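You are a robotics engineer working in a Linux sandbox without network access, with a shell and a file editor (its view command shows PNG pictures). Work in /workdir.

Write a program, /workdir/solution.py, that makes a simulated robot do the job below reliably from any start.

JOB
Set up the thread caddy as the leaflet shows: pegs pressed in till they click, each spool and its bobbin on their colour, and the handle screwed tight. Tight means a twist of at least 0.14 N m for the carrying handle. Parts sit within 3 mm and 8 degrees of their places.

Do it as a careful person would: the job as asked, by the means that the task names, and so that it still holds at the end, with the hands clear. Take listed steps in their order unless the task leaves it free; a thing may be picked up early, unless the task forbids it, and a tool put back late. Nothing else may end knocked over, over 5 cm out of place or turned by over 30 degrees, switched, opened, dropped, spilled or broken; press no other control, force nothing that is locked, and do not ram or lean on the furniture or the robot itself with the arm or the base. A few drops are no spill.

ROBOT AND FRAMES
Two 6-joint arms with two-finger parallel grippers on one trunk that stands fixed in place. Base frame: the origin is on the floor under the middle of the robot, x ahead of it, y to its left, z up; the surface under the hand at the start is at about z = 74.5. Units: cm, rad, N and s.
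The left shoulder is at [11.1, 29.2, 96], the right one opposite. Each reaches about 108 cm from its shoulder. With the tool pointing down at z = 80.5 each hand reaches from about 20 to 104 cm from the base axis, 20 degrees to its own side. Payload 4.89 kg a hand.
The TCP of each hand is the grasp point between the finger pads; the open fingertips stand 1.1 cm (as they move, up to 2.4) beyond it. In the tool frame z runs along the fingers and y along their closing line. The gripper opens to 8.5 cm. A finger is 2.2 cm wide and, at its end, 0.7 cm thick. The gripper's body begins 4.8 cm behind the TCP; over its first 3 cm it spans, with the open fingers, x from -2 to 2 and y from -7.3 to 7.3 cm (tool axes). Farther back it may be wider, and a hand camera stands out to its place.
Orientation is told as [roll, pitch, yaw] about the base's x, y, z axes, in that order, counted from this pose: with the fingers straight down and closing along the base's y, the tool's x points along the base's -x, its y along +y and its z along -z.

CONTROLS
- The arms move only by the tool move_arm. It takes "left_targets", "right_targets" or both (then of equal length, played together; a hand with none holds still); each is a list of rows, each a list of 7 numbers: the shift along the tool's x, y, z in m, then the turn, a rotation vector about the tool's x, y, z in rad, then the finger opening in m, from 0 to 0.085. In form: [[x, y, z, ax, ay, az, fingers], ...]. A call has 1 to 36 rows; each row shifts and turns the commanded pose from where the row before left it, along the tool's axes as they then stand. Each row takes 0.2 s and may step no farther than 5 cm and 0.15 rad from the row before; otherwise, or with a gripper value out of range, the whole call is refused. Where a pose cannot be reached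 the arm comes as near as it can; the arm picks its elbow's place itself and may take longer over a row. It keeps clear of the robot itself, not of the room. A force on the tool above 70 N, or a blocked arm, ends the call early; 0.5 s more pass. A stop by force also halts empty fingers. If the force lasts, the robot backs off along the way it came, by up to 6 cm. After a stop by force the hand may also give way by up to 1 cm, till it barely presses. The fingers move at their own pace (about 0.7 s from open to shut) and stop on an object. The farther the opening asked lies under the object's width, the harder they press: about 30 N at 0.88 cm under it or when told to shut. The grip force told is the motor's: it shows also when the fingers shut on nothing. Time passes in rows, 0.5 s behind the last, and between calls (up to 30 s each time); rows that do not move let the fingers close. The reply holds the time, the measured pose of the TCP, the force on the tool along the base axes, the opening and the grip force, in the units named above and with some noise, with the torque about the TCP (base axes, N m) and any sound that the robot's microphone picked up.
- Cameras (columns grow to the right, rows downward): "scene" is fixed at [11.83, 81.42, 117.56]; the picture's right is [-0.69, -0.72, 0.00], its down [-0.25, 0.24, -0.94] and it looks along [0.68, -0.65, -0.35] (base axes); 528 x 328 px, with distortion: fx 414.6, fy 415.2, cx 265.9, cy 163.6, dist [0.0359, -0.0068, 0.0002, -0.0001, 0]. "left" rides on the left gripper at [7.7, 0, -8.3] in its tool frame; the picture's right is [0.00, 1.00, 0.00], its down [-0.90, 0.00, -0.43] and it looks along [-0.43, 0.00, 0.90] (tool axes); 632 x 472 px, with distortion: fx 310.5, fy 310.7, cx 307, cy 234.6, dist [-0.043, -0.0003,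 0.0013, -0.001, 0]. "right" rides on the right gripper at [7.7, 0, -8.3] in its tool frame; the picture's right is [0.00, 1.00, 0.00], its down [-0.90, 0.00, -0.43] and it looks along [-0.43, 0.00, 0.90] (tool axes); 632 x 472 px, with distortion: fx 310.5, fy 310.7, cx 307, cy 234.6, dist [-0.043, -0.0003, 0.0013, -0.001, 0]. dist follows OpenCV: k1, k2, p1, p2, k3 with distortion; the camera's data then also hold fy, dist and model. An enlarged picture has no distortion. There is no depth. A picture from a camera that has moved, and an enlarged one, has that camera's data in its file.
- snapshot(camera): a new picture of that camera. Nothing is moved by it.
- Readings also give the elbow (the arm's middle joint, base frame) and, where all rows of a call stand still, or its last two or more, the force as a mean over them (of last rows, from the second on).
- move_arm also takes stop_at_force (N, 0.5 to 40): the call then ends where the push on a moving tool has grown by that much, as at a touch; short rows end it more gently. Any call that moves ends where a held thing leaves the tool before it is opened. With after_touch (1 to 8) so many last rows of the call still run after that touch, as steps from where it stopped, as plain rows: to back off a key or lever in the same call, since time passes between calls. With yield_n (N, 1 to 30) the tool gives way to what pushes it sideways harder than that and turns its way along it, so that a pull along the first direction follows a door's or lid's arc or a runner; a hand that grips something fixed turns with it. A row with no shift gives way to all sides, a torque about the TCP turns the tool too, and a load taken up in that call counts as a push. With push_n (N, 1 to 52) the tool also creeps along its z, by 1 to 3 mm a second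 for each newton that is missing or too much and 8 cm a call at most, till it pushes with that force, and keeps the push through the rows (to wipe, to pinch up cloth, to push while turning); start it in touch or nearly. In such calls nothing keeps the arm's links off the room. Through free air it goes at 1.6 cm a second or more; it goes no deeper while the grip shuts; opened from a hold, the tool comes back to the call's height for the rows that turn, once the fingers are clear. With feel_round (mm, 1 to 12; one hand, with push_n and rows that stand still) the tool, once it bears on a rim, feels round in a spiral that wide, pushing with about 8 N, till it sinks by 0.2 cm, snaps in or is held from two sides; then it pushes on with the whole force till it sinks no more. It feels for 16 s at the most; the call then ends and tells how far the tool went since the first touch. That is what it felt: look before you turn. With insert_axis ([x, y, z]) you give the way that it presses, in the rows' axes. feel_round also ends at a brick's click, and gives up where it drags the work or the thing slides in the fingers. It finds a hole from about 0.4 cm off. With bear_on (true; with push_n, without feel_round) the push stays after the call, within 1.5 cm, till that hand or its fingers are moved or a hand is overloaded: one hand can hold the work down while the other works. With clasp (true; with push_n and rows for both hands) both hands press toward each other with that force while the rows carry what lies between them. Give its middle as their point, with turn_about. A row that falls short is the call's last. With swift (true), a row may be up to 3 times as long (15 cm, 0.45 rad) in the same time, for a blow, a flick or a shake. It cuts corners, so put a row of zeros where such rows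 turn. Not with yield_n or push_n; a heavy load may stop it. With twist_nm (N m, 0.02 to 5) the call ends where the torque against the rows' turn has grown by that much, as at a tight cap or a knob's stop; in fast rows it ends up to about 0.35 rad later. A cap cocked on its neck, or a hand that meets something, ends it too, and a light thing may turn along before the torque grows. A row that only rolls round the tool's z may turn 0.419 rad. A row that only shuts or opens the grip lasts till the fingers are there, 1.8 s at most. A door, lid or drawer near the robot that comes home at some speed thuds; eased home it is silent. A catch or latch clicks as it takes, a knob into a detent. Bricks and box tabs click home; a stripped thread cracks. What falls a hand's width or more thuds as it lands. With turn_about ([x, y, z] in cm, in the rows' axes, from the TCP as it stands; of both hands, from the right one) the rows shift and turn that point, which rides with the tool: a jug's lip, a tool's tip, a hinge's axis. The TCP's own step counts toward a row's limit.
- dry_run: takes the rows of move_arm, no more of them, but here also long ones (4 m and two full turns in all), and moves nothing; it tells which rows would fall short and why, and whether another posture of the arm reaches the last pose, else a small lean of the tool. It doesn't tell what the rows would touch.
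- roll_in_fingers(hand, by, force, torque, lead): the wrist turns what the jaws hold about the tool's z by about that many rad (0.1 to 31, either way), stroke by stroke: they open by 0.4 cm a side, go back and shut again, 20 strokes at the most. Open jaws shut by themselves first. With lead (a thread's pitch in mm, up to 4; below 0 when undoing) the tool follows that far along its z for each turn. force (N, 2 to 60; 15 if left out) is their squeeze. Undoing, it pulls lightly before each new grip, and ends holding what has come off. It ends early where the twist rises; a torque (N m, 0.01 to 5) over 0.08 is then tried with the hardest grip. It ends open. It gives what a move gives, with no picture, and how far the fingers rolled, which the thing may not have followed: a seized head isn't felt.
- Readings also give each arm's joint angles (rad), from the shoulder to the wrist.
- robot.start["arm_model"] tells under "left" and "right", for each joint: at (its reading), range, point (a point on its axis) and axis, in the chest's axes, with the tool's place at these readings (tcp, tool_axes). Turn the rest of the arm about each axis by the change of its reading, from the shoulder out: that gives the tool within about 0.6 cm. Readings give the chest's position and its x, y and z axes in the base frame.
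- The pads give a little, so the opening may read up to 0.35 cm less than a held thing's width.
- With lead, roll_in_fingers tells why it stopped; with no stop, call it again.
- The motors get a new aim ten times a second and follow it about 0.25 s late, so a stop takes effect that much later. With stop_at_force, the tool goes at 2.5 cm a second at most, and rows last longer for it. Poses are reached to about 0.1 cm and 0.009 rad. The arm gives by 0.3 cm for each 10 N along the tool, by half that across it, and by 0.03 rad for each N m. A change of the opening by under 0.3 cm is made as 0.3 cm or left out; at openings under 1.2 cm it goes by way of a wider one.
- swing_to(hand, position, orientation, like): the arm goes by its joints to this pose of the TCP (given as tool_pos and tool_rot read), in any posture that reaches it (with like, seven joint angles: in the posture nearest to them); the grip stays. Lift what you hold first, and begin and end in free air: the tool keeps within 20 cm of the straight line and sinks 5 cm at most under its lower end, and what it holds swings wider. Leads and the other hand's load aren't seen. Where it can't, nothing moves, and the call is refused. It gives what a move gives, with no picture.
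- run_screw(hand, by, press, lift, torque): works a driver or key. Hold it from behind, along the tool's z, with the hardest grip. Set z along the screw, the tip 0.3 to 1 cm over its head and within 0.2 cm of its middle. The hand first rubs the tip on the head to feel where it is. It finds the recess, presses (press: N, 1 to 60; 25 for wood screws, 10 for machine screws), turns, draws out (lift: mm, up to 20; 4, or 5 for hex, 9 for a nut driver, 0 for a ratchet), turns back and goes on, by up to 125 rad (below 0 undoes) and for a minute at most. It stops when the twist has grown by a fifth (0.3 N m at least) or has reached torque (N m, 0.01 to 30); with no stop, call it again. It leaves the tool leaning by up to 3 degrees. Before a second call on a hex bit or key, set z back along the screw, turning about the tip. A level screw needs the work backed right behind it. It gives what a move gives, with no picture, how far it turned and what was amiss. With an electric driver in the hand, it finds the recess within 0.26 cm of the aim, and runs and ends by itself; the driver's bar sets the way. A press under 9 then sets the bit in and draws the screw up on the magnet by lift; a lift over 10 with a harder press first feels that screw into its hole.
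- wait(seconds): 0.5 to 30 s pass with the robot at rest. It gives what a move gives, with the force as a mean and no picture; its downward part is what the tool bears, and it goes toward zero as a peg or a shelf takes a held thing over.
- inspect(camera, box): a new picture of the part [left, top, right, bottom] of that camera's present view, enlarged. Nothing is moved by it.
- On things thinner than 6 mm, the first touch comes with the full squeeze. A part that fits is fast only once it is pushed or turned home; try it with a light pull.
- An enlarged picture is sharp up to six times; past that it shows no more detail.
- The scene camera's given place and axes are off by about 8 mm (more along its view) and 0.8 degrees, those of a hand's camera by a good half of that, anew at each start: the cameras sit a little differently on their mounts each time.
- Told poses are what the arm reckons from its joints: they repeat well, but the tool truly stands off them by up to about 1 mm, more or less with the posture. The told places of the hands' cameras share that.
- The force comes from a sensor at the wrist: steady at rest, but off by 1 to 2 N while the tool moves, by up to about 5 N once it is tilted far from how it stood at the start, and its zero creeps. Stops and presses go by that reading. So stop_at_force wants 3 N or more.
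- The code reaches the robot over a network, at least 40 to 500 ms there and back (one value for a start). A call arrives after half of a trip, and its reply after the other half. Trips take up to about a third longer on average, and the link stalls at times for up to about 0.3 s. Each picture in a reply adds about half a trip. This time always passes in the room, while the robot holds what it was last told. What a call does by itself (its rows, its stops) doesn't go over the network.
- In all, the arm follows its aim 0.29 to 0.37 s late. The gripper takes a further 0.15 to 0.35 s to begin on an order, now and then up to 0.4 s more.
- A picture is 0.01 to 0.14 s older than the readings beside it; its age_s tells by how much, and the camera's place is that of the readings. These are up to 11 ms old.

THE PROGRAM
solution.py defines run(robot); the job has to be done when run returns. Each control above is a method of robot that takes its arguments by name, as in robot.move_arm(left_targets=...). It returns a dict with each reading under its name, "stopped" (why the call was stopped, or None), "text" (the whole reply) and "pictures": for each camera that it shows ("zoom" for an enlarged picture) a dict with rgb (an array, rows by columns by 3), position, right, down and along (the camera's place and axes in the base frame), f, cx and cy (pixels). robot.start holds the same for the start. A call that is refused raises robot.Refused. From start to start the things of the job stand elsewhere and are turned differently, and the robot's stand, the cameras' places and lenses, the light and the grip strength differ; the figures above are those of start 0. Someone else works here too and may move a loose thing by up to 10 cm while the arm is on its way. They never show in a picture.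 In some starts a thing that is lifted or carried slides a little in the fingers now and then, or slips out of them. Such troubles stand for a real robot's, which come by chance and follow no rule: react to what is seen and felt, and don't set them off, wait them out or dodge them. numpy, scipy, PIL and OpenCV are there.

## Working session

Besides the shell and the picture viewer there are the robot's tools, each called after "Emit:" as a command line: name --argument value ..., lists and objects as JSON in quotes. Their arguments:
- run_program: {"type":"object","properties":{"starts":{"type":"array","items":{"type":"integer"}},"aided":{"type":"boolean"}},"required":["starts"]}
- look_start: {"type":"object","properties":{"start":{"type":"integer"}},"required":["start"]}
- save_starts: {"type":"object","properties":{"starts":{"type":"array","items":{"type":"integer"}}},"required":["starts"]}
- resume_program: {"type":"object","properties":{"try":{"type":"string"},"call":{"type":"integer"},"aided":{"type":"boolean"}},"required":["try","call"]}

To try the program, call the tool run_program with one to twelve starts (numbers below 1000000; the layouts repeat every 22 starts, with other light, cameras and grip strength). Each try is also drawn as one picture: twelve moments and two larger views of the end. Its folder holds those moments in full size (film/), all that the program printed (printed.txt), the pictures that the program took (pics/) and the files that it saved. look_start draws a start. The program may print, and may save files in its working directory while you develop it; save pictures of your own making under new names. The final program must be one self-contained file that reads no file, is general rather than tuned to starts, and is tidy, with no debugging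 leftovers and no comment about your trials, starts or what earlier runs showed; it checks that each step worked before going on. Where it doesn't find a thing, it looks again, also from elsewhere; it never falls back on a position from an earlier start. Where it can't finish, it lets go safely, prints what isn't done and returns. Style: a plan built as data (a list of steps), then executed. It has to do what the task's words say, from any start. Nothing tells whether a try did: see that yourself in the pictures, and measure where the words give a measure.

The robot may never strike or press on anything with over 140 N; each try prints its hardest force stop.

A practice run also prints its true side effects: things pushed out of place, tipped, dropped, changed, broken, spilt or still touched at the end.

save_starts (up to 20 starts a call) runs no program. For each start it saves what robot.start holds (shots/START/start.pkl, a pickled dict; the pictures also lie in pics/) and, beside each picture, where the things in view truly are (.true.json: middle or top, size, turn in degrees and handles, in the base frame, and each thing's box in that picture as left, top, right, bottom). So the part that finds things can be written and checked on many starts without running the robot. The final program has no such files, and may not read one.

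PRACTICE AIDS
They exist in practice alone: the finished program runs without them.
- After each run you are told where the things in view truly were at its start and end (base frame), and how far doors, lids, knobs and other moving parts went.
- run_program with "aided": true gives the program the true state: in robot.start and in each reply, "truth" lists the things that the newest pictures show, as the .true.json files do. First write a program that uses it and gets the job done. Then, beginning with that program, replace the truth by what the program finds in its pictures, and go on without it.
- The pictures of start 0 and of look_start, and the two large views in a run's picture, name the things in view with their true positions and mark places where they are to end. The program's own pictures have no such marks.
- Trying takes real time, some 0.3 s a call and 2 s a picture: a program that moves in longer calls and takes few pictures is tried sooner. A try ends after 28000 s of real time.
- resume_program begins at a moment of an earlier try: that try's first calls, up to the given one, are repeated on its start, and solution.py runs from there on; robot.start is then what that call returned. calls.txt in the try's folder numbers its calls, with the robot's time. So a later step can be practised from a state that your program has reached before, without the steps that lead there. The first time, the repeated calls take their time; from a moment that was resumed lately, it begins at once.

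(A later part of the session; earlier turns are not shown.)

```bash
cd /workdir && cat src/a_geometry.py src/b_parts.py
```

```text
"""Sets up the thread caddy as its leaflet shows. Lengths are in cm, in the robot's base frame."""
import copy
import functools
import itertools
from dataclasses import dataclass, field, replace

import cv2
import numpy as np
from scipy.spatial.transform import Rotation

X, Y, Z = np.eye(3)
TABLE_Z = 74.5
MAT_Z = 75.2
COLOURS = ("red", "yellow", "green", "blue", "purple")


class Trouble(Exception):
    """A step did not work out."""


class Lost(Trouble):
    """Things are not where they were thought to be."""


# ---------------------------------------------------------------- geometry

def unit(v):
    return v / np.maximum(np.linalg.norm(v, axis=-1, keepdims=True), 1e-9)


def turn(vector):
    return Rotation.from_rotvec(vector).as_matrix()


def angle_between(a, b):
    return float(np.arccos(np.clip(unit(a) @ unit(b), -1, 1)))


def wrapped(angle):
    return (angle + np.pi) % (2 * np.pi) - np.pi


def swing(a, b):
    """The shortest rotation that takes direction a to direction b."""
    pivot = np.cross(a, b)
    return turn(unit(pivot if np.linalg.norm(pivot) > 1e-7 else X) * angle_between(a, b))


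def spread(length, step, least=1):
    """Evenly spaced fractions of a length, about a step apart."""
    count = max(least, int(np.ceil(length / step)))
    return (np.arange(count) + 0.5) / count


def within(points, low, high):
    inside = (points > low) & (points < high)
    return functools.reduce(np.logical_and, np.moveaxis(inside, -1, 0))


class Lathe:
    """A solid of revolution about z.

    Its outline runs from the bottom outward and up, as (radius, height, paint of the following
    side, whether the corner shows as an edge).
    """

    CELL = 0.01

    def __init__(self, outline, at=(0, 0, 0)):
        self.corners = np.array([c[:2] for c in outline], float)
        self.paints = [c[2] for c in outline]
        self.rims = [c[3] for c in outline]
        self.at = np.array(at, float)
        cells = np.round(self.corners / self.CELL).astype(np.int32) + [0, 4]
        filled = np.zeros(tuple(cells.max(0)[::-1] + 5), np.uint8)
        cv2.fillPoly(filled, [cells], 1)
        self.filled = cv2.erode(filled, np.ones((5, 5), np.uint8)) > 0

    def contains(self, points):
        p = points - self.at
        row = np.clip(p[..., 2] / self.CELL + 4.5, 0, self.filled.shape[0] - 1).astype(int)
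        col = np.minimum(np.hypot(p[..., 0], p[..., 1]) / self.CELL + 0.5, self.filled.shape[1] - 1)
        return self.filled[row, col.astype(int)]

    def sides(self):
        for a, b, paint in zip(self.corners, np.roll(self.corners, -1, 0), self.paints):
            if max(a[0], b[0]) > 0:
                yield a, b, unit(np.array([b[1] - a[1], a[0] - b[0]])), paint

    def edges(self, eye, step):
        """Points and directions of the rims and of the contours that an eye there would see."""
        eye = eye - self.at
        points, directions = [], []
        normals = unit((np.roll(self.corners, -1, 0) - self.corners)[:, ::-1] * [1, -1])
        for (r, h), shows, before, after in zip(self.corners, self.rims, np.roll(normals, 1, 0), normals):
            if r > 0:
                a = 2 * np.pi * spread(2 * np.pi * r, step, 20)
                to_eye = np.c_[eye[0] * np.cos(a) + eye[1] * np.sin(a) - r, np.full_like(a, eye[2] - h)]
                a = a[shows | ((to_eye @ before) * (to_eye @ after) < 0)]
                points.append(np.c_[r * np.cos(a), r * np.sin(a), np.full_like(a, h)])
                directions.append(np.c_[-np.sin(a), np.cos(a), 0 * a])
        for a, b, normal, _ in self.sides():
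            if normal[0] < 0.1 or np.linalg.norm(b - a) < 0.2:
                continue
            cosine = (normal @ a - normal[1] * eye[2]) / (normal[0] * np.hypot(*eye[:2]) + 1e-9)
            if abs(cosine) < 0.97:
                r, h = (a + np.outer(spread(np.linalg.norm(b - a), step), b - a)).T
                for side in (-1, 1):
                    t = np.arctan2(eye[1], eye[0]) + side * np.arccos(cosine)
                    points.append(np.c_[r * np.cos(t), r * np.sin(t), h])
                    along = unit(np.r_[(b - a)[0] * np.cos(t), (b - a)[0] * np.sin(t), (b - a)[1]])
                    directions.append(np.tile(along, (len(r), 1)))
        return np.concatenate(points) + self.at, np.concatenate(directions)

    def surface(self, step):
        """Points spread over the surface, and the paint and the normal at each."""
        points, paints, normals = [], [], []
        for a, b, (outward, upward), paint in self.sides():
            for r, h in a + np.outer(spread(np.linalg.norm(b - a), step), b - a):
                t = 2 * np.pi * spread(2 * np.pi * r, step, 4)
                points.append(np.c_[r * np.cos(t), r * np.sin(t), np.full_like(t, h)])
                normals.append(np.c_[outward * np.cos(t), outward * np.sin(t), np.full_like(t, upward)])
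                paints += [paint] * len(t)
        return np.concatenate(points) + self.at, np.array(paints), np.concatenate(normals)


class Box:
    """A block between two values of each of x, y and z."""

    def __init__(self, xs, ys, zs, paint="wood"):
        self.low, self.high = np.sort(np.array([xs, ys, zs], float), 1).T
        self.paint = paint

    def contains(self, points):
        return within(points, self.low + 0.02, self.high - 0.02)

    def edges(self, eye, step):
        """Points and directions of the edges of the top."""
        points, directions = [], []
        for along, across in ((0, 1), (1, 0)):
            size = self.high[along] - self.low[along]
            for limit in (self.low, self.high):
                line = np.tile(self.high, (len(spread(size, 2 * step)), 1))
                line[:, along] -= size * spread(size, 2 * step)
                line[:, across] = limit[across]
                points.append(line)
                directions.append(np.tile(np.eye(3)[along], (len(line), 1)))
        return np.concatenate(points), np.concatenate(directions)

    def surface(self, step):
        lines = [np.linspace(a, b, int(np.ceil((b - a) / step)) + 1) for a, b in zip(self.low, self.high)]
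        grid = np.stack(np.meshgrid(*lines), -1).reshape(-1, 3)
        points = grid[~self.contains(grid)]
        normals = unit(points - np.clip(points, self.low + 0.02, self.high - 0.02))
        return points, np.full(len(points), self.paint), normals


class Shape:
    """Solids that make up one rigid thing. A round part has its foot at the origin and its axis along z."""

    def __init__(self, *solids):
        self.solids = solids
        self._surfaces = {}
        points = self.surface(0.5)[0]
        self.low, self.high = points.min(0) - 0.3, points.max(0) + 0.3
        self.size = float(np.linalg.norm(self.high - self.low))
        if isinstance(solids[0], Lathe):
            self.radius, self.height = solids[0].corners.max(0)
            self.slender = self.height > 3 * self.radius

    def surface(self, step):
        if step not in self._surfaces:
            self._surfaces[step] = [np.concatenate(pieces) for pieces in zip(*(s.surface(step) for s in self.solids))]
        return self._surfaces[step]

    def contains(self, points):
        inside = within(points, self.low, self.high)
        near = points[inside]
        inside[inside] = np.any([s.contains(near) for s in self.solids], 0)
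        return inside


@dataclass
class Body:
    """A shape at a place, with its axes as the columns of a rotation."""

    shape: Shape
    place: np.ndarray
    axes: np.ndarray = field(default_factory=lambda: np.eye(3))
    colour: str = ""

    @property
    def axis(self):
        return self.axes[:, 2]

    @property
    def middle(self):
        return self.to_base((self.shape.low + self.shape.high) / 2)

    @property
    def yaw(self):
        return float(np.arctan2(self.axes[1, 0], self.axes[0, 0]))

    def to_base(self, points):
        return np.asarray(points, float) @ self.axes.T + self.place

    def to_local(self, points):
        return (np.asarray(points, float) - self.place) @ self.axes

    def moved(self, shift, rotation=np.eye(3), about=None):
        about = self.middle if about is None else about
        return replace(self, place=about + rotation @ (self.place - about) + shift, axes=rotation @ self.axes)

    def points(self, step=0.25):
        return self.to_base(self.shape.surface(step)[0])

    def edges(self, eye, step):
        points, directions = zip(*(s.edges(self.to_local(eye), step) for s in self.shape.solids))
        return self.to_base(np.concatenate(points)), np.concatenate(directions) @ self.axes.T


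def hidden(points, eye, bodies):
    """Which points the bodies hide from an eye."""
    covered = np.zeros(len(points), bool)
    rays, distances = unit(eye - points), np.linalg.norm(eye - points, axis=1)
    for body in bodies:
        size = body.shape.size / 2
        to_body = body.middle - points
        nearest = (to_body * rays).sum(1)
        near = ~covered & ((to_body ** 2).sum(1) - nearest ** 2 < size ** 2) & (nearest > -size)
        if near.any():
            steps = np.r_[0.05, 0.1, 0.17, np.arange(0.27, min(nearest[near].max() + size, distances.min() - 2), 0.25)]
            samples = points[near, None] + steps[:, None] * rays[near, None]
            covered[near] = body.shape.contains(body.to_local(samples)).any(1)
    return covered


# ---------------------------------------------------------------- the kit

def reel(bore, flange, thick, thread, height, paint):
    return Shape(Lathe([(bore, 0, paint, True), (flange, 0, paint, True), (flange, thick, paint, True),
                        (thread, thick, "thread", True), (thread, height - thick, paint, True),
                        (flange, height - thick, paint, True), (flange, height, paint, True),
                        (bore, height, "hole", True)]))


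def turned(paint, *corners, at=(0, 0, 0)):
    return Lathe([(r, h, paint, bool(shows)) for r, h, shows in corners], at)


def ring(at, inner):
    return turned("brown", (inner, 0, 1), (inner + 0.4, 0, 1), (inner + 0.4, 0.8, 1), (inner, 0.8, 1), at=at)


PEG = Shape(turned("varnish", (0, 0, 0), (0.17, 0, 1), (0.295, 0.15, 0), (0.295, 7.65, 0), (0.17, 7.8, 1), (0, 7.8, 0)))
SPOOL = reel(0.39, 1.595, 0.4, 1.475, 4.4, "wood")
BOBBIN = reel(0.395, 1.045, 0.12, 0.965, 1.2, "metal")
PINCUSHION = Shape(Lathe([(0, 0, "brown", False), (2.49, 0, "brown", True), (2.49, 2.2, "cushion", True),
                          (2.4, 2.25, "cushion", False), (2.25, 2.9, "cushion", False), (1.75, 3.5, "cushion", False),
                          (0.95, 3.9, "cushion", False), (0, 4.0, "cushion", False)]))
THIMBLE = Shape(turned("metal", (0.72, 0, 1), (0.97, 0, 0), (0.97, 0.25, 1), (0.89, 0.25, 1), (0.86, 1.6, 0),
                       (0.77, 2.12, 1), (0, 2.3, 0), (0, 2.0, 0), (0.65, 1.9, 0)))
TAPE = Shape(Lathe([(0, 0, "pink", False), (2.2, 0, "pink", True), (2.2, 1.83, "pink", True), (2.05, 2.0, "pink", True),
                    (0.8, 2.0, "metal", False), (0.8, 2.1, "metal", True), (0, 2.1, "metal", False)]))
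HANDLE = Shape(turned("brown", (0.3, 0, 1), (1.34, 0, 1), (1.34, 1.2, 1), (1.2, 1.2, 0), (0.7, 2.0, 0), (0.58, 4.9, 0),
                      (0.78, 7.3, 0), (1.58, 8.25, 0), (1.69, 9.15, 0), (1.59, 10.05, 1), (0.85, 10.55, 0), (0, 10.55, 0),
                      (0, 1, 0), (0.3, 1, 0)))

# The caddy's frame has its origin on the mat under the green hole; x points to its back and y to its red end.
DECK, RISER = 2.0, 3.83
HOLES = {colour: np.array([0, 5.8 * (2 - i), RISER]) for i, colour in enumerate(COLOURS)}
BIG_RING, SMALL_RING = np.array([-8.4, 10.5, DECK]), np.array([-8.4, -11.0, DECK])
POST, STUD = np.array([-8.4, -4.6, DECK]), np.array([-7.8, 2.0, DECK])
CADDY = Shape(Box((-12.58, 2.9), (-14.97, 14.97), (0, DECK)), Box((-2.81, 2.81), (-14.8, 14.8), (DECK, RISER)),
              *[turned(colour, (0.31, 0, 0), (1.99, 0, 0), (1.99, 0.02, 1), (0.31, 0.02, 1), at=hole)
                for colour, hole in HOLES.items()],
              ring(BIG_RING, 2.59), ring(SMALL_RING, 2.29),
              turned("brown", (0, 0, 0), (0.595, 0, 1), (0.595, 1.2, 1), (0.39, 1.4, 1), (0, 1.4, 0), at=POST),
              turned("metal", (0, 0, 0), (0.295, 0, 0), (0.295, 0.68, 0), (0.19, 0.8, 1), (0, 0.8, 0), at=STUD))
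RACK_HOLES = [np.array([0, 4.5 * k, 1.6]) for k in (2, 1, 0, -1, -2)]
RACK_DEPTH = 1.3
RACK = Shape(Box((-1.5, 1.5), (-11, 11), (0, 1.6)),
             *[turned("hole", (0, 0, 0), (0.33, 0, 0), (0.33, 0.02, 1), (0, 0.02, 0), at=hole) for hole in RACK_HOLES])


@dataclass(frozen=True)
class Grip:
    """A place to take a part: the height on its axis, the width there, and how far the fingertips go past that point.

    The fingers may be set off by the offsets, to either side. They close across the axis, or else endwise.
    """

    height: float
    width: float
    reach: float
    cost: float
    offsets: tuple = (0, 0.5)
    endwise: bool = False


@dataclass(frozen=True)
class Kind:
    """A sort of loose part.

    It is spotted by a patch of its paint, of about the area given. Its entry is how far it goes down over, or
    into, the thing that takes it.
    """

    name: str
    shape: Shape
    paint: str
    patch: float
    reversible: bool
    entry: float
    grips: tuple


KINDS = {kind.name: kind for kind in (
    Kind("pincushion", PINCUSHION, "cushion", 22, False, 0.8, (
        Grip(2.1, 4.98, 1.15, 0), Grip(2.1, 4.98, 0.85, 0.5), Grip(2.0, 4.98, 0.55, 2), Grip(1.3, 4.98, 1.0, 2),
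        Grip(0.8, 4.98, 0.55, 3))),
    Kind("tape measure", TAPE, "pink", 20, False, 0.8, (
        Grip(1.8, 4.4, 0.85, 0), Grip(1.8, 4.4, 0.6, 1), Grip(1.0, 4.4, 0.8, 2), Grip(1.7, 4.4, 1.1, 2),
        Grip(0.4, 4.4, 0.6, 3))),
    Kind("spool", SPOOL, "thread", 8, True, 6.38, (
        Grip(4.2, 3.19, 2.2, 0), Grip(4.2, 3.19, 1.3, 0.6), Grip(3.0, 3.19, 1.3, 0.4), Grip(3.0, 3.19, 0.9, 0.6),
        Grip(3.0, 3.19, 0.6, 1.5), Grip(4.2, 3.19, 0.25, 5), Grip(2.2, 4.4, 0.9, 1, endwise=True),
        Grip(2.2, 4.4, -0.7, 3, endwise=True))),
    Kind("handle", HANDLE, "brown", 26, False, 0.8, (
        Grip(9.1, 3.38, 1.5, 0), Grip(9.1, 3.38, 0.9, 1.5), Grip(4.4, 1.25, 0.9, 0.2), Grip(4.4, 1.25, 0.6, 0.8),
        Grip(6.3, 1.45, 0.6, 2), Grip(0.6, 2.68, 0.9, 4))),
    Kind("peg", PEG, "varnish", 4, True, 1.42, (
        Grip(4.1, 0.6, 1.9, 0), Grip(4.1, 0.6, 1.1, 0.5), Grip(5.5, 0.6, 1.3, 1), Grip(5.5, 0.6, 0.6, 1.2),
        Grip(7.0, 0.6, 0.6, 2), Grip(3.9, 0.6, 0.14, 2, (0, 0.95)), Grip(5.5, 0.6, 0.14, 2.5, (0, 0.95)),
        Grip(7.0, 0.6, 0.14, 4, (0, 0.95)), Grip(3.9, 7.8, 0.18, 4, (0, 0.5, 0.8, 1.0), True))),
    Kind("bobbin", BOBBIN, "thread", 1.3, True, 1.98, (
        Grip(1.1, 2.09, 0.95, 0), Grip(1.1, 2.09, 0.75, 0.5), Grip(1.1, 2.09, 0.55, 1.5), Grip(1.1, 2.09, 0.4, 3),
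        Grip(0.6, 2.09, 0.6, 1), Grip(1.1, 2.09, 0.2, 5), Grip(0.6, 1.2, 0.6, 1, endwise=True),
        Grip(0.6, 1.2, 0.1, 3, endwise=True))),
    Kind("thimble", THIMBLE, "shine", 2.2, False, 1.4, (
        Grip(1.4, 1.76, 1.05, 0), Grip(1.4, 1.76, 0.75, 0.5), Grip(1.3, 1.76, 0.5, 1.5), Grip(1.3, 1.76, 0.35, 2.5),
        Grip(1.65, 1.76, 0.35, 2.5), Grip(0.8, 1.8, 0.35, 3), Grip(1.15, 2.3, 0.5, 3, endwise=True))),
)}
```

```bash
cd /workdir && cat src/c_vision.py src/d_finding.py src/d_ground.py
```

```text
# ---------------------------------------------------------------- pictures

# The hue, saturation and value of each paint, in a picture where the mat is an even grey.
GREY = 120.0
PAINTS = {"red": ((-3, 13), (0.5, 1), (30, 400)), "yellow": ((45, 62), (0.5, 1), (40, 400)),
          "green": ((85, 155), (0.33, 1), (30, 400)), "blue": ((203, 232), (0.36, 1), (35, 400)),
          "purple": ((255, 295), (0.33, 1), (35, 400)), "cushion": ((-18, -6), (0.5, 1), (50, 400)),
          "pink": ((-38, -10), (0.2, 0.48), (75, 400)), "brown": ((12, 30), (0.38, 1), (25, 130)),
          "varnish": ((12, 39), (0.38, 1), (25, 130)), "wood": ((31, 52), (0.17, 0.62), (105, 400)),
          "metal": ((-180, 180), (0, 0.14), (0, 400)), "shine": ((-180, 180), (0, 0.16), (172, 400)),
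          "grey": ((-180, 180), (0, 0.05), (50, 180))}


def ramp(values, low, high):
    return np.clip((values - low) / (high - low), 0, 1)


def square(size):
    return np.ones((size, size), np.uint8)


def guess_white(rgb):
    """The gains that make a picture's large grey areas neutral and of a set brightness."""
    pixels = rgb[::4, ::4].reshape(-1, 3).astype(float)
    top = pixels.max(1)
    grey = pixels[(top > 60) & (top < 185) & (np.ptp(pixels, axis=1) < 0.27 * top)]
    return np.median(grey, 0) / GREY if len(grey) > 200 else np.ones(3)


def sample(image, pixels):
    """The image's values at these pixels, which may have any leading shape."""
    flat = pixels.reshape(-1, 2).astype(np.float32)
    width = 512
    padded = np.zeros((-(-len(flat) // width) * width or width, 2), np.float32)
    padded[:len(flat)] = flat
    values = cv2.remap(image, padded.reshape(-1, width, 2), None, cv2.INTER_LINEAR, borderMode=cv2.BORDER_REPLICATE)
    return values.reshape((-1,) + image.shape[2:])[:len(flat)].reshape(pixels.shape[:-1] + image.shape[2:])


class View:
    """A picture with its camera. The mount is how far the camera sits off its told place and axes."""

    def __init__(self, picture, mount=np.zeros(6), blockers=(), white=np.ones(3)):
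        u, _, v = np.linalg.svd(np.array([picture["right"], picture["down"], picture["along"]], float).T)
        self.told_eye, self.told_axes = np.array(picture["position"], float), u @ v
        self.focal = np.array([picture["f"], picture.get("fy", picture["f"])], float)
        self.centre = np.array([picture["cx"], picture["cy"]], float)
        self.dist = np.array(picture.get("dist", np.zeros(5)), float)
        self.rgb = picture["rgb"]
        self.size = np.array(self.rgb.shape[1::-1])
        self.blockers, self.white = list(blockers), white
        self.of_interest = True
        self.remount(mount)

    def remount(self, mount):
        self.eye = self.told_eye + self.told_axes @ mount[:3]
        self.axes = self.told_axes @ turn(mount[3:])

    def project(self, points):
        q = (points - self.eye) @ self.axes
        u, v = np.moveaxis(np.clip(q[..., :2] / np.maximum(q[..., 2:], 1e-3), -1.8, 1.8), -1, 0)
        k1, k2, p1, p2, k3 = self.dist
        r2 = u * u + v * v
        radial = 1 + r2 * (k1 + r2 * (k2 + r2 * k3))
        return self.centre + self.focal * np.stack([u * radial + 2 * p1 * u * v + p2 * (r2 + 2 * u * u),
                                                    v * radial + 2 * p2 * u * v + p1 * (r2 + 2 * v * v)], -1)

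    def rays(self, pixels):
        flat = (np.reshape(pixels, (-1, 1, 2)) - self.centre) / self.focal
        ideal = cv2.undistortPoints(flat, np.eye(3), self.dist).reshape(-1, 2)
        return unit(np.c_[ideal, np.ones(len(ideal))] @ self.axes.T)

    def on_level(self, pixels, height):
        rays = self.rays(pixels)
        return self.eye + rays * ((height - self.eye[2]) / np.minimum(rays[:, 2], -0.05))[:, None]

    def frames(self, points, margin=3):
        return within(self.project(points), margin, self.size - 1 - margin)

    def shows(self, points, bodies=()):
        seen = self.frames(points)
        seen[seen] = ~hidden(points[seen], self.eye, list(bodies) + self.blockers)
        return seen

    def pixel_size(self, point):
        return float((point - self.eye) @ self.axes[:, 2] / self.focal[0])

    def smoothed(self, sigma):
        """The picture, white balanced and blurred by about so many pixels."""
        return self._smoothed(2 ** (round(2 * np.log2(max(sigma, 0.5))) / 2))

    @functools.lru_cache(maxsize=10)
    def _smoothed(self, sigma):
        return cv2.GaussianBlur(self.rgb * (1 / self.white).astype(np.float32), (0, 0), sigma)

    def likeness(self, paint):
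        """How much each pixel looks like the paint, from 0 to 1."""
        hue, saturation, value = cv2.split(cv2.cvtColor(self.smoothed(1), cv2.COLOR_RGB2HSV))
        hues, saturations, values = PAINTS[paint]
        hue[hue > sum(hues) / 2 + 180] -= 360
        shares = [ramp(channel, low - soft, low) * ramp(channel, high + soft, high) for channel, (low, high), soft
                  in ((hue, hues, 6), (saturation, saturations, 0.12), (value, values, 20))]
        return shares[0] * shares[1] * shares[2]

    def grain(self, sigma):
        """At each pixel, the doubled direction across any edge, as a vector that is long where the edge is clear."""
        return self._grain(max(1, round(sigma)))

    @functools.lru_cache(maxsize=8)
    def _grain(self, sigma):
        dx, dy = (cv2.Sobel(self.smoothed(sigma), -1, *order, scale=sigma / 8) for order in ((1, 0), (0, 1)))
        xx, yy, xy = ((a * b) @ np.ones(3, np.float32) for a, b in ((dx, dx), (dy, dy), (dx, dy)))
        return cv2.GaussianBlur(np.dstack([xx - yy, 2 * xy]) / (xx + yy + 7.0 ** 2)[..., None], (0, 0), sigma)

    def compare(self, earlier_views):
        """Narrows the interest to where this picture differs from the earlier one that was taken from the same place."""
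        corners = self.size * np.array([[0.2, 0.2], [0.8, 0.2], [0.8, 0.8], [0.2, 0.8]])
        marks = self.on_level(corners, MAT_Z + 1)
        for earlier in earlier_views:
            if np.linalg.norm(earlier.eye - self.eye) < 1 and np.abs(earlier.project(marks) - corners).max() < 40:
                warp = cv2.getPerspectiveTransform(earlier.project(marks).astype(np.float32), corners.astype(np.float32))
                old = cv2.warpPerspective(earlier.smoothed(1), warp, self.size.tolist(), self.smoothed(1).copy(),
                                          borderMode=cv2.BORDER_TRANSPARENT)
                old, new = np.log(old + 20), np.log(self.smoothed(1) + 20)
                old += np.median((new - old)[::4, ::4], (0, 1))
                changed = np.maximum(new - cv2.dilate(old, square(3)), cv2.erode(old, square(3)) - new).max(2) > 0.2
                self.of_interest = cv2.dilate(cv2.erode(changed.astype(np.uint8), square(3)), square(13)) > 0

    def focus(self, point, radius):
        """Narrows the interest to what shows within a radius of a point."""
        centre = np.rint(self.project(point)).astype(int).tolist()
        self.of_interest = cv2.circle(np.zeros(self.rgb.shape[:2], np.uint8), centre, int(radius / self.pixel_size(point)), 1, -1) > 0


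@dataclass
class Edges:
    """Model edge points, the directions across them, and how far off the picture's edges lie."""

    points: np.ndarray
    across: np.ndarray
    offsets: np.ndarray
    weights: np.ndarray


def match_edges(view, points, directions, reach):
    """Looks across each model edge point, up to the reach, for the likeliest edge in the picture."""
    across = unit(np.cross(directions, points - view.eye))
    pixel = view.pixel_size(points.mean(0))
    reach = max(reach, 2.5 * pixel)
    step = max(0.7 * pixel, reach / 12)
    offsets = step * np.arange(-int(reach / step) - 2, int(reach / step) + 3)
    image = view.smoothed(max(0.8, 0.7 * step / pixel))
    line = points[:, None] + offsets[:, None] * across[:, None]
    profile = sum(sample(image, view.project(line + k * step * directions[:, None])) for k in (-1.5, 0, 1.5)) / 3
    slope = np.linalg.norm(profile[:, 2:] - profile[:, :-2], axis=2)
    before, here, after = slope[:, :-2], slope[:, 1:-1], slope[:, 2:]
    strength = here ** 2 / (here ** 2 + 8.0 ** 2) * ((here >= before) & (here > after))
    best = (strength * here ** 0.25 * np.exp(-(offsets[2:-2] / reach) ** 2)).argmax(1)
    at = np.arange(len(points)), best
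    fine = 0.5 * (before - after)[at] / np.minimum((before - 2 * here + after)[at], -1e-6)
    return Edges(points, across, offsets[2:-2][best] + step * np.clip(fine, -1, 1), strength[at])


def seen_edges(body, view, others, step):
    points, directions = body.edges(view.eye, step)
    seen = view.shows(points, [body] + list(others))
    seen &= np.linalg.norm(np.cross(directions, unit(points - view.eye)), axis=1) > 0.2
    return points[seen], directions[seen]


def robust_solve(rows, offsets, weights, scale, so_far, spreads):
    """The small change that best explains the offsets, with the total change held near zero by its spreads."""
    change = np.zeros(rows.shape[1])
    weights = weights * min(1.0, 40 / max(weights.sum(), 1e-6)) / max(0.015, scale / 2) ** 2
    for width in (3 * scale, 2 * scale, scale, scale):
        w = weights / (1 + ((offsets - rows @ change) / width) ** 2) ** 2
        change = np.linalg.solve(rows.T @ (rows * w[:, None]) + np.diag(spreads ** -2.0),
                                 rows.T @ (w * offsets) - so_far / spreads ** 2)
    return change


def fit(body, views, others, spreads, reaches=(0.25, 0.15, 0.08, 0.05, 0.04), frame=np.eye(3), step=0.2, pivot=None):
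    """Moves a body until its edges lie on those of the pictures.

    The spreads say how far it may shift along and turn about the frame's axes; it turns about the pivot, a
    point of its own. Gives the body and the share of its visible edges that the pictures bear out.
    """
    spreads, so_far, support = np.array(spreads, float), np.zeros(6), 0.0
    for reach in reaches:
        outlines = [(view, *seen_edges(body, view, others, step)) for view in views]
        found = [match_edges(*outline, reach) for outline in outlines if len(outline[1]) >= 8]
        if not found:
            return body, 0.0
        about = body.middle if pivot is None else body.to_base(pivot)
        rows = np.concatenate([np.c_[e.across @ frame, np.cross(e.points - about, e.across) @ frame] for e in found])
        offsets, weights = np.concatenate([e.offsets for e in found]), np.concatenate([e.weights for e in found])
        scale = max(reach / 2, 0.6 * min(view.pixel_size(body.middle) for view in views))
        change = robust_solve(rows, offsets, weights, scale, so_far, spreads)
        so_far += change
        body = body.moved(frame @ change[:3], turn(frame @ change[3:]), about)
        support = float(np.mean(weights * (np.abs(offsets - rows @ change) < 1.5 * scale)))
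    return body, support


def seen_paints(body, view, others, step):
    """For each of the body's paints: points spread evenly over what shows of it, and how much that is.

    Metal has a colour of its own only where it mirrors the ceiling.
    """
    points, paints, normals = body.shape.surface(step)
    points, normals = body.to_base(points), normals @ body.axes.T
    rays = unit(view.eye - points)
    facing = (rays * normals).sum(1)
    mirrors_up = 2 * facing * normals[:, 2] - rays[:, 2] > 0.2
    seen = (facing > 0.1) & (paints != "hole") & ((paints != "metal") | mirrors_up)
    seen[seen] = view.shows(points[seen], [body] + list(others))
    for paint in sorted(set(paints[seen])):
        mine = seen & (paints == paint)
        area = np.cumsum(facing[mine])
        chosen = np.searchsorted(area, area[-1] * spread(min(len(area), 50), 1))
        yield body.colour if paint == "thread" else paint, points[mine][chosen], area[-1]


def thinned(points, most):
    return points[np.linspace(0, len(points) - 1, min(most, len(points))).astype(int)]


def paint_match(body, views, others, shifts=np.zeros((1, 3))):
    """For each of the body's paints and each shift, how well the pictures agree. A thread has to show."""
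    shares = {body.colour: [(np.full(len(shifts), 0.08), 0.5)]} if body.colour else {}
    for view in views:
        for paint, points, area in seen_paints(body, view, others, 0.25 if body.shape.size < 9 else 0.4):
            found = sample(view.likeness(paint), view.project(points + shifts[:, None])).mean(1)
            shares.setdefault(paint, []).append((found, area))
    means = [sum(found * area for found, area in seen) / sum(area for _, area in seen) for seen in shares.values()]
    return np.array(means or [np.zeros(len(shifts))])


def edge_match(view, points, directions, shifts, blur):
    """For each shift and model edge point, how well an edge of the picture runs along it there."""
    u, v = unit(view.project(points + 0.01 * directions) - view.project(points)).T
    grain = sample(view.grain(blur / view.pixel_size(points.mean(0))), view.project(points + shifts[:, None]))
    return grain[..., 0] * (v * v - u * u) - grain[..., 1] * 2 * u * v


def slide(body, views, others, shifts, blur=0.1):
    """Tries the body at each shift. Gives it where its edges and paints agree best with the pictures, and how well."""
    agreement = []
    for view in views:
        points, directions = (thinned(a, 110) for a in seen_edges(body, view, others, 0.25))
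        if len(points) >= 8:
            agreement.append(edge_match(view, points, directions, shifts, blur))
    if not agreement:
        return body, 0.0
    scores = 0.6 * np.concatenate(agreement, 1).mean(1) + 0.4 * paint_match(body, views, others, shifts).mean(0)
    return body.moved(shifts[scores.argmax()]), float(scores.max())


def disc(radius, step, first=X, second=Y):
    """Shifts that fill a disc."""
    line = step * np.arange(-int(radius / step), int(radius / step) + 1)
    a, b = (grid.ravel() for grid in np.meshgrid(line, line))
    inside = np.hypot(a, b) <= radius
    return np.outer(a[inside], first) + np.outer(b[inside], second)


# ---------------------------------------------------------------- finding the caddy

def patches(view, mask, height, least):
    """The middle pixels, places and areas of a mask's patches, taken to lie at this height. The largest come first."""
    _, _, stats, centres = cv2.connectedComponentsWithStats(mask.astype(np.uint8))
    if len(centres) < 2:
        return []
    places = view.on_level(centres[1:], height)
    sides = [view.on_level(centres[1:] + step, height) - places for step in np.eye(2)]
    areas = stats[1:, cv2.CC_STAT_AREA] * np.linalg.norm(np.cross(*sides), axis=1)
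    return [(centres[1 + i], places[i], areas[i]) for i in np.argsort(-areas) if areas[i] >= least]


def spot_caddy(view):
    """The caddy as the row of coloured discs in this view places it, or None."""
    discs = [(HOLES[colour], place) for colour in COLOURS if colour != "yellow"
             for _, place, area in patches(view, view.likeness(colour) > 0.3, MAT_Z + RISER, 8.5) if area < 16]
    best = None
    for (hole_a, a), (hole_b, b) in itertools.combinations(discs, 2):
        if abs(np.linalg.norm(a - b) - (hole_a - hole_b)[1]) > 0.9 or hole_a[1] == hole_b[1]:
            continue
        axes = turn(np.arctan2(b[0] - a[0], a[1] - b[1]) * Z)
        caddy = Body(CADDY, (a + b - axes @ (hole_a + hole_b)) / 2, axes)
        if sum(np.linalg.norm(caddy.to_base(hole) - place) < 0.6 for hole, place in discs) >= 3:
            caddy, support = fit(caddy, [view], [], (1, 1, 1, 0.02, 0.02, 0.1), (0.6, 0.4, 0.3, 0.2, 0.15, 0.1), step=0.4)
            if support > (best[0] if best else 0.35):
                best = support, caddy


def solve_mount(sightings):
    """How the camera sits on its mount, and where the caddy stands, from (view, caddy as it shows there)."""
    marks = np.array([HOLES["red"], HOLES["purple"], BIG_RING, SMALL_RING])
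    first = sightings[0][1]
    caddy = Body(CADDY, np.r_[first.place[:2], MAT_Z], turn(first.yaw * Z))
    rows, offsets = [np.diag([0.04] * 3 + [3.0] * 3 + [1e-4] * 3)], [np.zeros(9)]
    for view, seen in sightings:
        for true, shown in zip(caddy.to_base(marks), seen.to_base(marks)):
            turning = np.cross(view.told_axes.T, shown - view.told_eye).T
            rows.append(np.c_[view.told_axes, turning, -X, -Y, -np.cross(Z, true - caddy.place)])
            offsets.append(true - shown)
    rows, offsets = np.concatenate(rows), np.concatenate(offsets)
    solution = np.linalg.lstsq(rows, offsets, rcond=None)[0]
    error = np.sqrt(np.mean((rows @ solution - offsets)[9:] ** 2))
    return solution[:6], caddy.moved(np.r_[solution[6:8], 0], turn(solution[8] * Z), caddy.place), error


# ---------------------------------------------------------------- the table

class Relief:
    """Heights over the table on a grid that lies square to the mat. The limits are the mat's corners."""

    CELL = 0.15
    LOW, HIGH = np.array([-42.0, -72.0]), np.array([32.0, 72.0])

    def __init__(self, frame, heights=None, limits=None):
        self.frame, self.limits = frame, limits
        self.xs, self.ys = (np.arange(low, high, self.CELL) for low, high in zip(self.LOW, self.HIGH))
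        self.heights = np.full((len(self.xs), len(self.ys)), TABLE_Z, np.float32) if heights is None else heights
        self._widened = [self.heights]

    def cells(self, points):
        index = np.rint((self.frame.to_local(points)[..., :2] - self.LOW) / self.CELL).astype(int)
        return np.clip(index[..., 0], 0, len(self.xs) - 1), np.clip(index[..., 1], 0, len(self.ys) - 1)

    def grid(self, height):
        return self.frame.to_base(np.stack(np.meshgrid(self.xs, self.ys, [height - MAT_Z], indexing="ij"), -1)[:, :, 0])

    def plus(self, bodies):
        heights = self.heights.copy()
        for body in bodies:
            points = body.points(0.1)
            np.maximum.at(heights, self.cells(points), points[:, 2])
        return Relief(self.frame, heights, self.limits)

    def cleared(self, body):
        """The relief without whatever will be inside a part that is put there."""
        points = body.points(0.1)
        outline = cv2.convexHull(np.stack(self.cells(points)[::-1], 1).astype(np.int32))
        inside = cv2.fillConvexPoly(np.zeros(self.heights.shape, np.uint8), outline, 1) > 0
        return Relief(self.frame, np.where(inside, np.minimum(self.heights, np.float32(points[:, 2].min())), self.heights),
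                      self.limits)

    def widened(self, cells):
        """The heights with everything grown sideways by so many cells."""
        while len(self._widened) <= cells:
            kernel = cv2.MORPH_CROSS if len(self._widened) % 2 else cv2.MORPH_RECT
            self._widened.append(cv2.dilate(self._widened[-1], cv2.getStructuringElement(kernel, (3, 3))))
        return self._widened[cells]

    def depth(self, points, margin=0.0):
        """How far the points would have to rise to be above all that is within the margin of them."""
        return float((self.widened(round(margin / self.CELL))[self.cells(points)] - points[:, 2]).max())

    def room(self, points):
        """How many cells of sideways room the points have on a way straight down to where they are, up to 8."""
        cells, levels = self.cells(points), points[:, 2] - 0.06
        for margin in (8, 6, 4, 3, 2, 1):
            if (self.widened(margin)[cells] < levels).all():
                return margin
        return 0

    def rested(self, body):
        return body.moved(self.depth(body.points()) * Z)

    def under(self, view, pixel, lift):
        """The first point on a pixel's ray that is no more than the lift above the surface."""
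        levels = lift + np.arange(MAT_Z + 4, TABLE_Z - 0.2, -0.1)
        points = view.on_level(np.tile(pixel, (len(levels), 1)), levels)
        return points[np.argmax(self.heights[self.cells(points)] + lift >= points[:, 2])]


def mosaic(relief, views, paints, height):
    """How well the views show each paint at each cell, at best; below zero where none frames the cell."""
    points = relief.grid(height)
    best = np.full((len(paints),) + points.shape[:2], -1.0)
    for view in views:
        pixels = view.project(points)
        framed = ((pixels > 2) & (pixels < view.size - 3)).all(-1)
        for layer, paint in zip(best, paints):
            layer[framed] = np.maximum(layer[framed], sample(view.likeness(paint), pixels[framed]))
    return best


def map_ground(caddy, views):
    """The table with its mat and with the clutter round it, taken to be as high as it could well be."""
    relief = Relief(caddy)
    xs, ys = np.meshgrid(relief.xs, relief.ys, indexing="ij")
    wood, grey = mosaic(relief, views, ("wood", "grey"), MAT_Z)
    seen, grey = wood >= 0, grey > 0.5
    bare = (wood > 0.3) & ~grey
    limits = []
    for axis, line in enumerate((relief.xs, relief.ys)):
        for side, end in ((-1, CADDY.low[axis]), (1, CADDY.high[axis])):
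            border = sum(np.roll(grey, side * k, axis) & np.roll(bare, -side * 2 * k, axis) & ~grey for k in (1, 3))
            limits.append(line[np.argmax(border.sum(1 - axis) * (side * (line - end) > 1))])
    front, back, right, left = limits
    mat = (xs > front) & (xs < back) & (ys > right) & (ys < left)
    near_mat = cv2.dilate(mat.astype(np.uint8), square(7)) > 0
    clutter = (~near_mat & ~bare & (xs > front) & (seen | (xs > back))).astype(np.uint8)
    cv2.drawContours(clutter, cv2.findContours(clutter, cv2.RETR_EXTERNAL, cv2.CHAIN_APPROX_SIMPLE)[0], -1, 1, -1)
    clutter = cv2.morphologyEx(clutter, cv2.MORPH_OPEN, cv2.getStructuringElement(cv2.MORPH_ELLIPSE, (39, 39)))
    heap = np.minimum(1.5 + 1.6 * relief.CELL * cv2.distanceTransform(clutter, cv2.DIST_L2, 5), 13)
    slope = np.minimum(1.75 * (xs - back), 28)
    relief.heights[mat] = MAT_Z
    relief.heights[clutter > 0] = MAT_Z + np.maximum(heap, slope)[clutter > 0]
    relief.limits = np.array([[front, right], [back, left]])
    return relief
```

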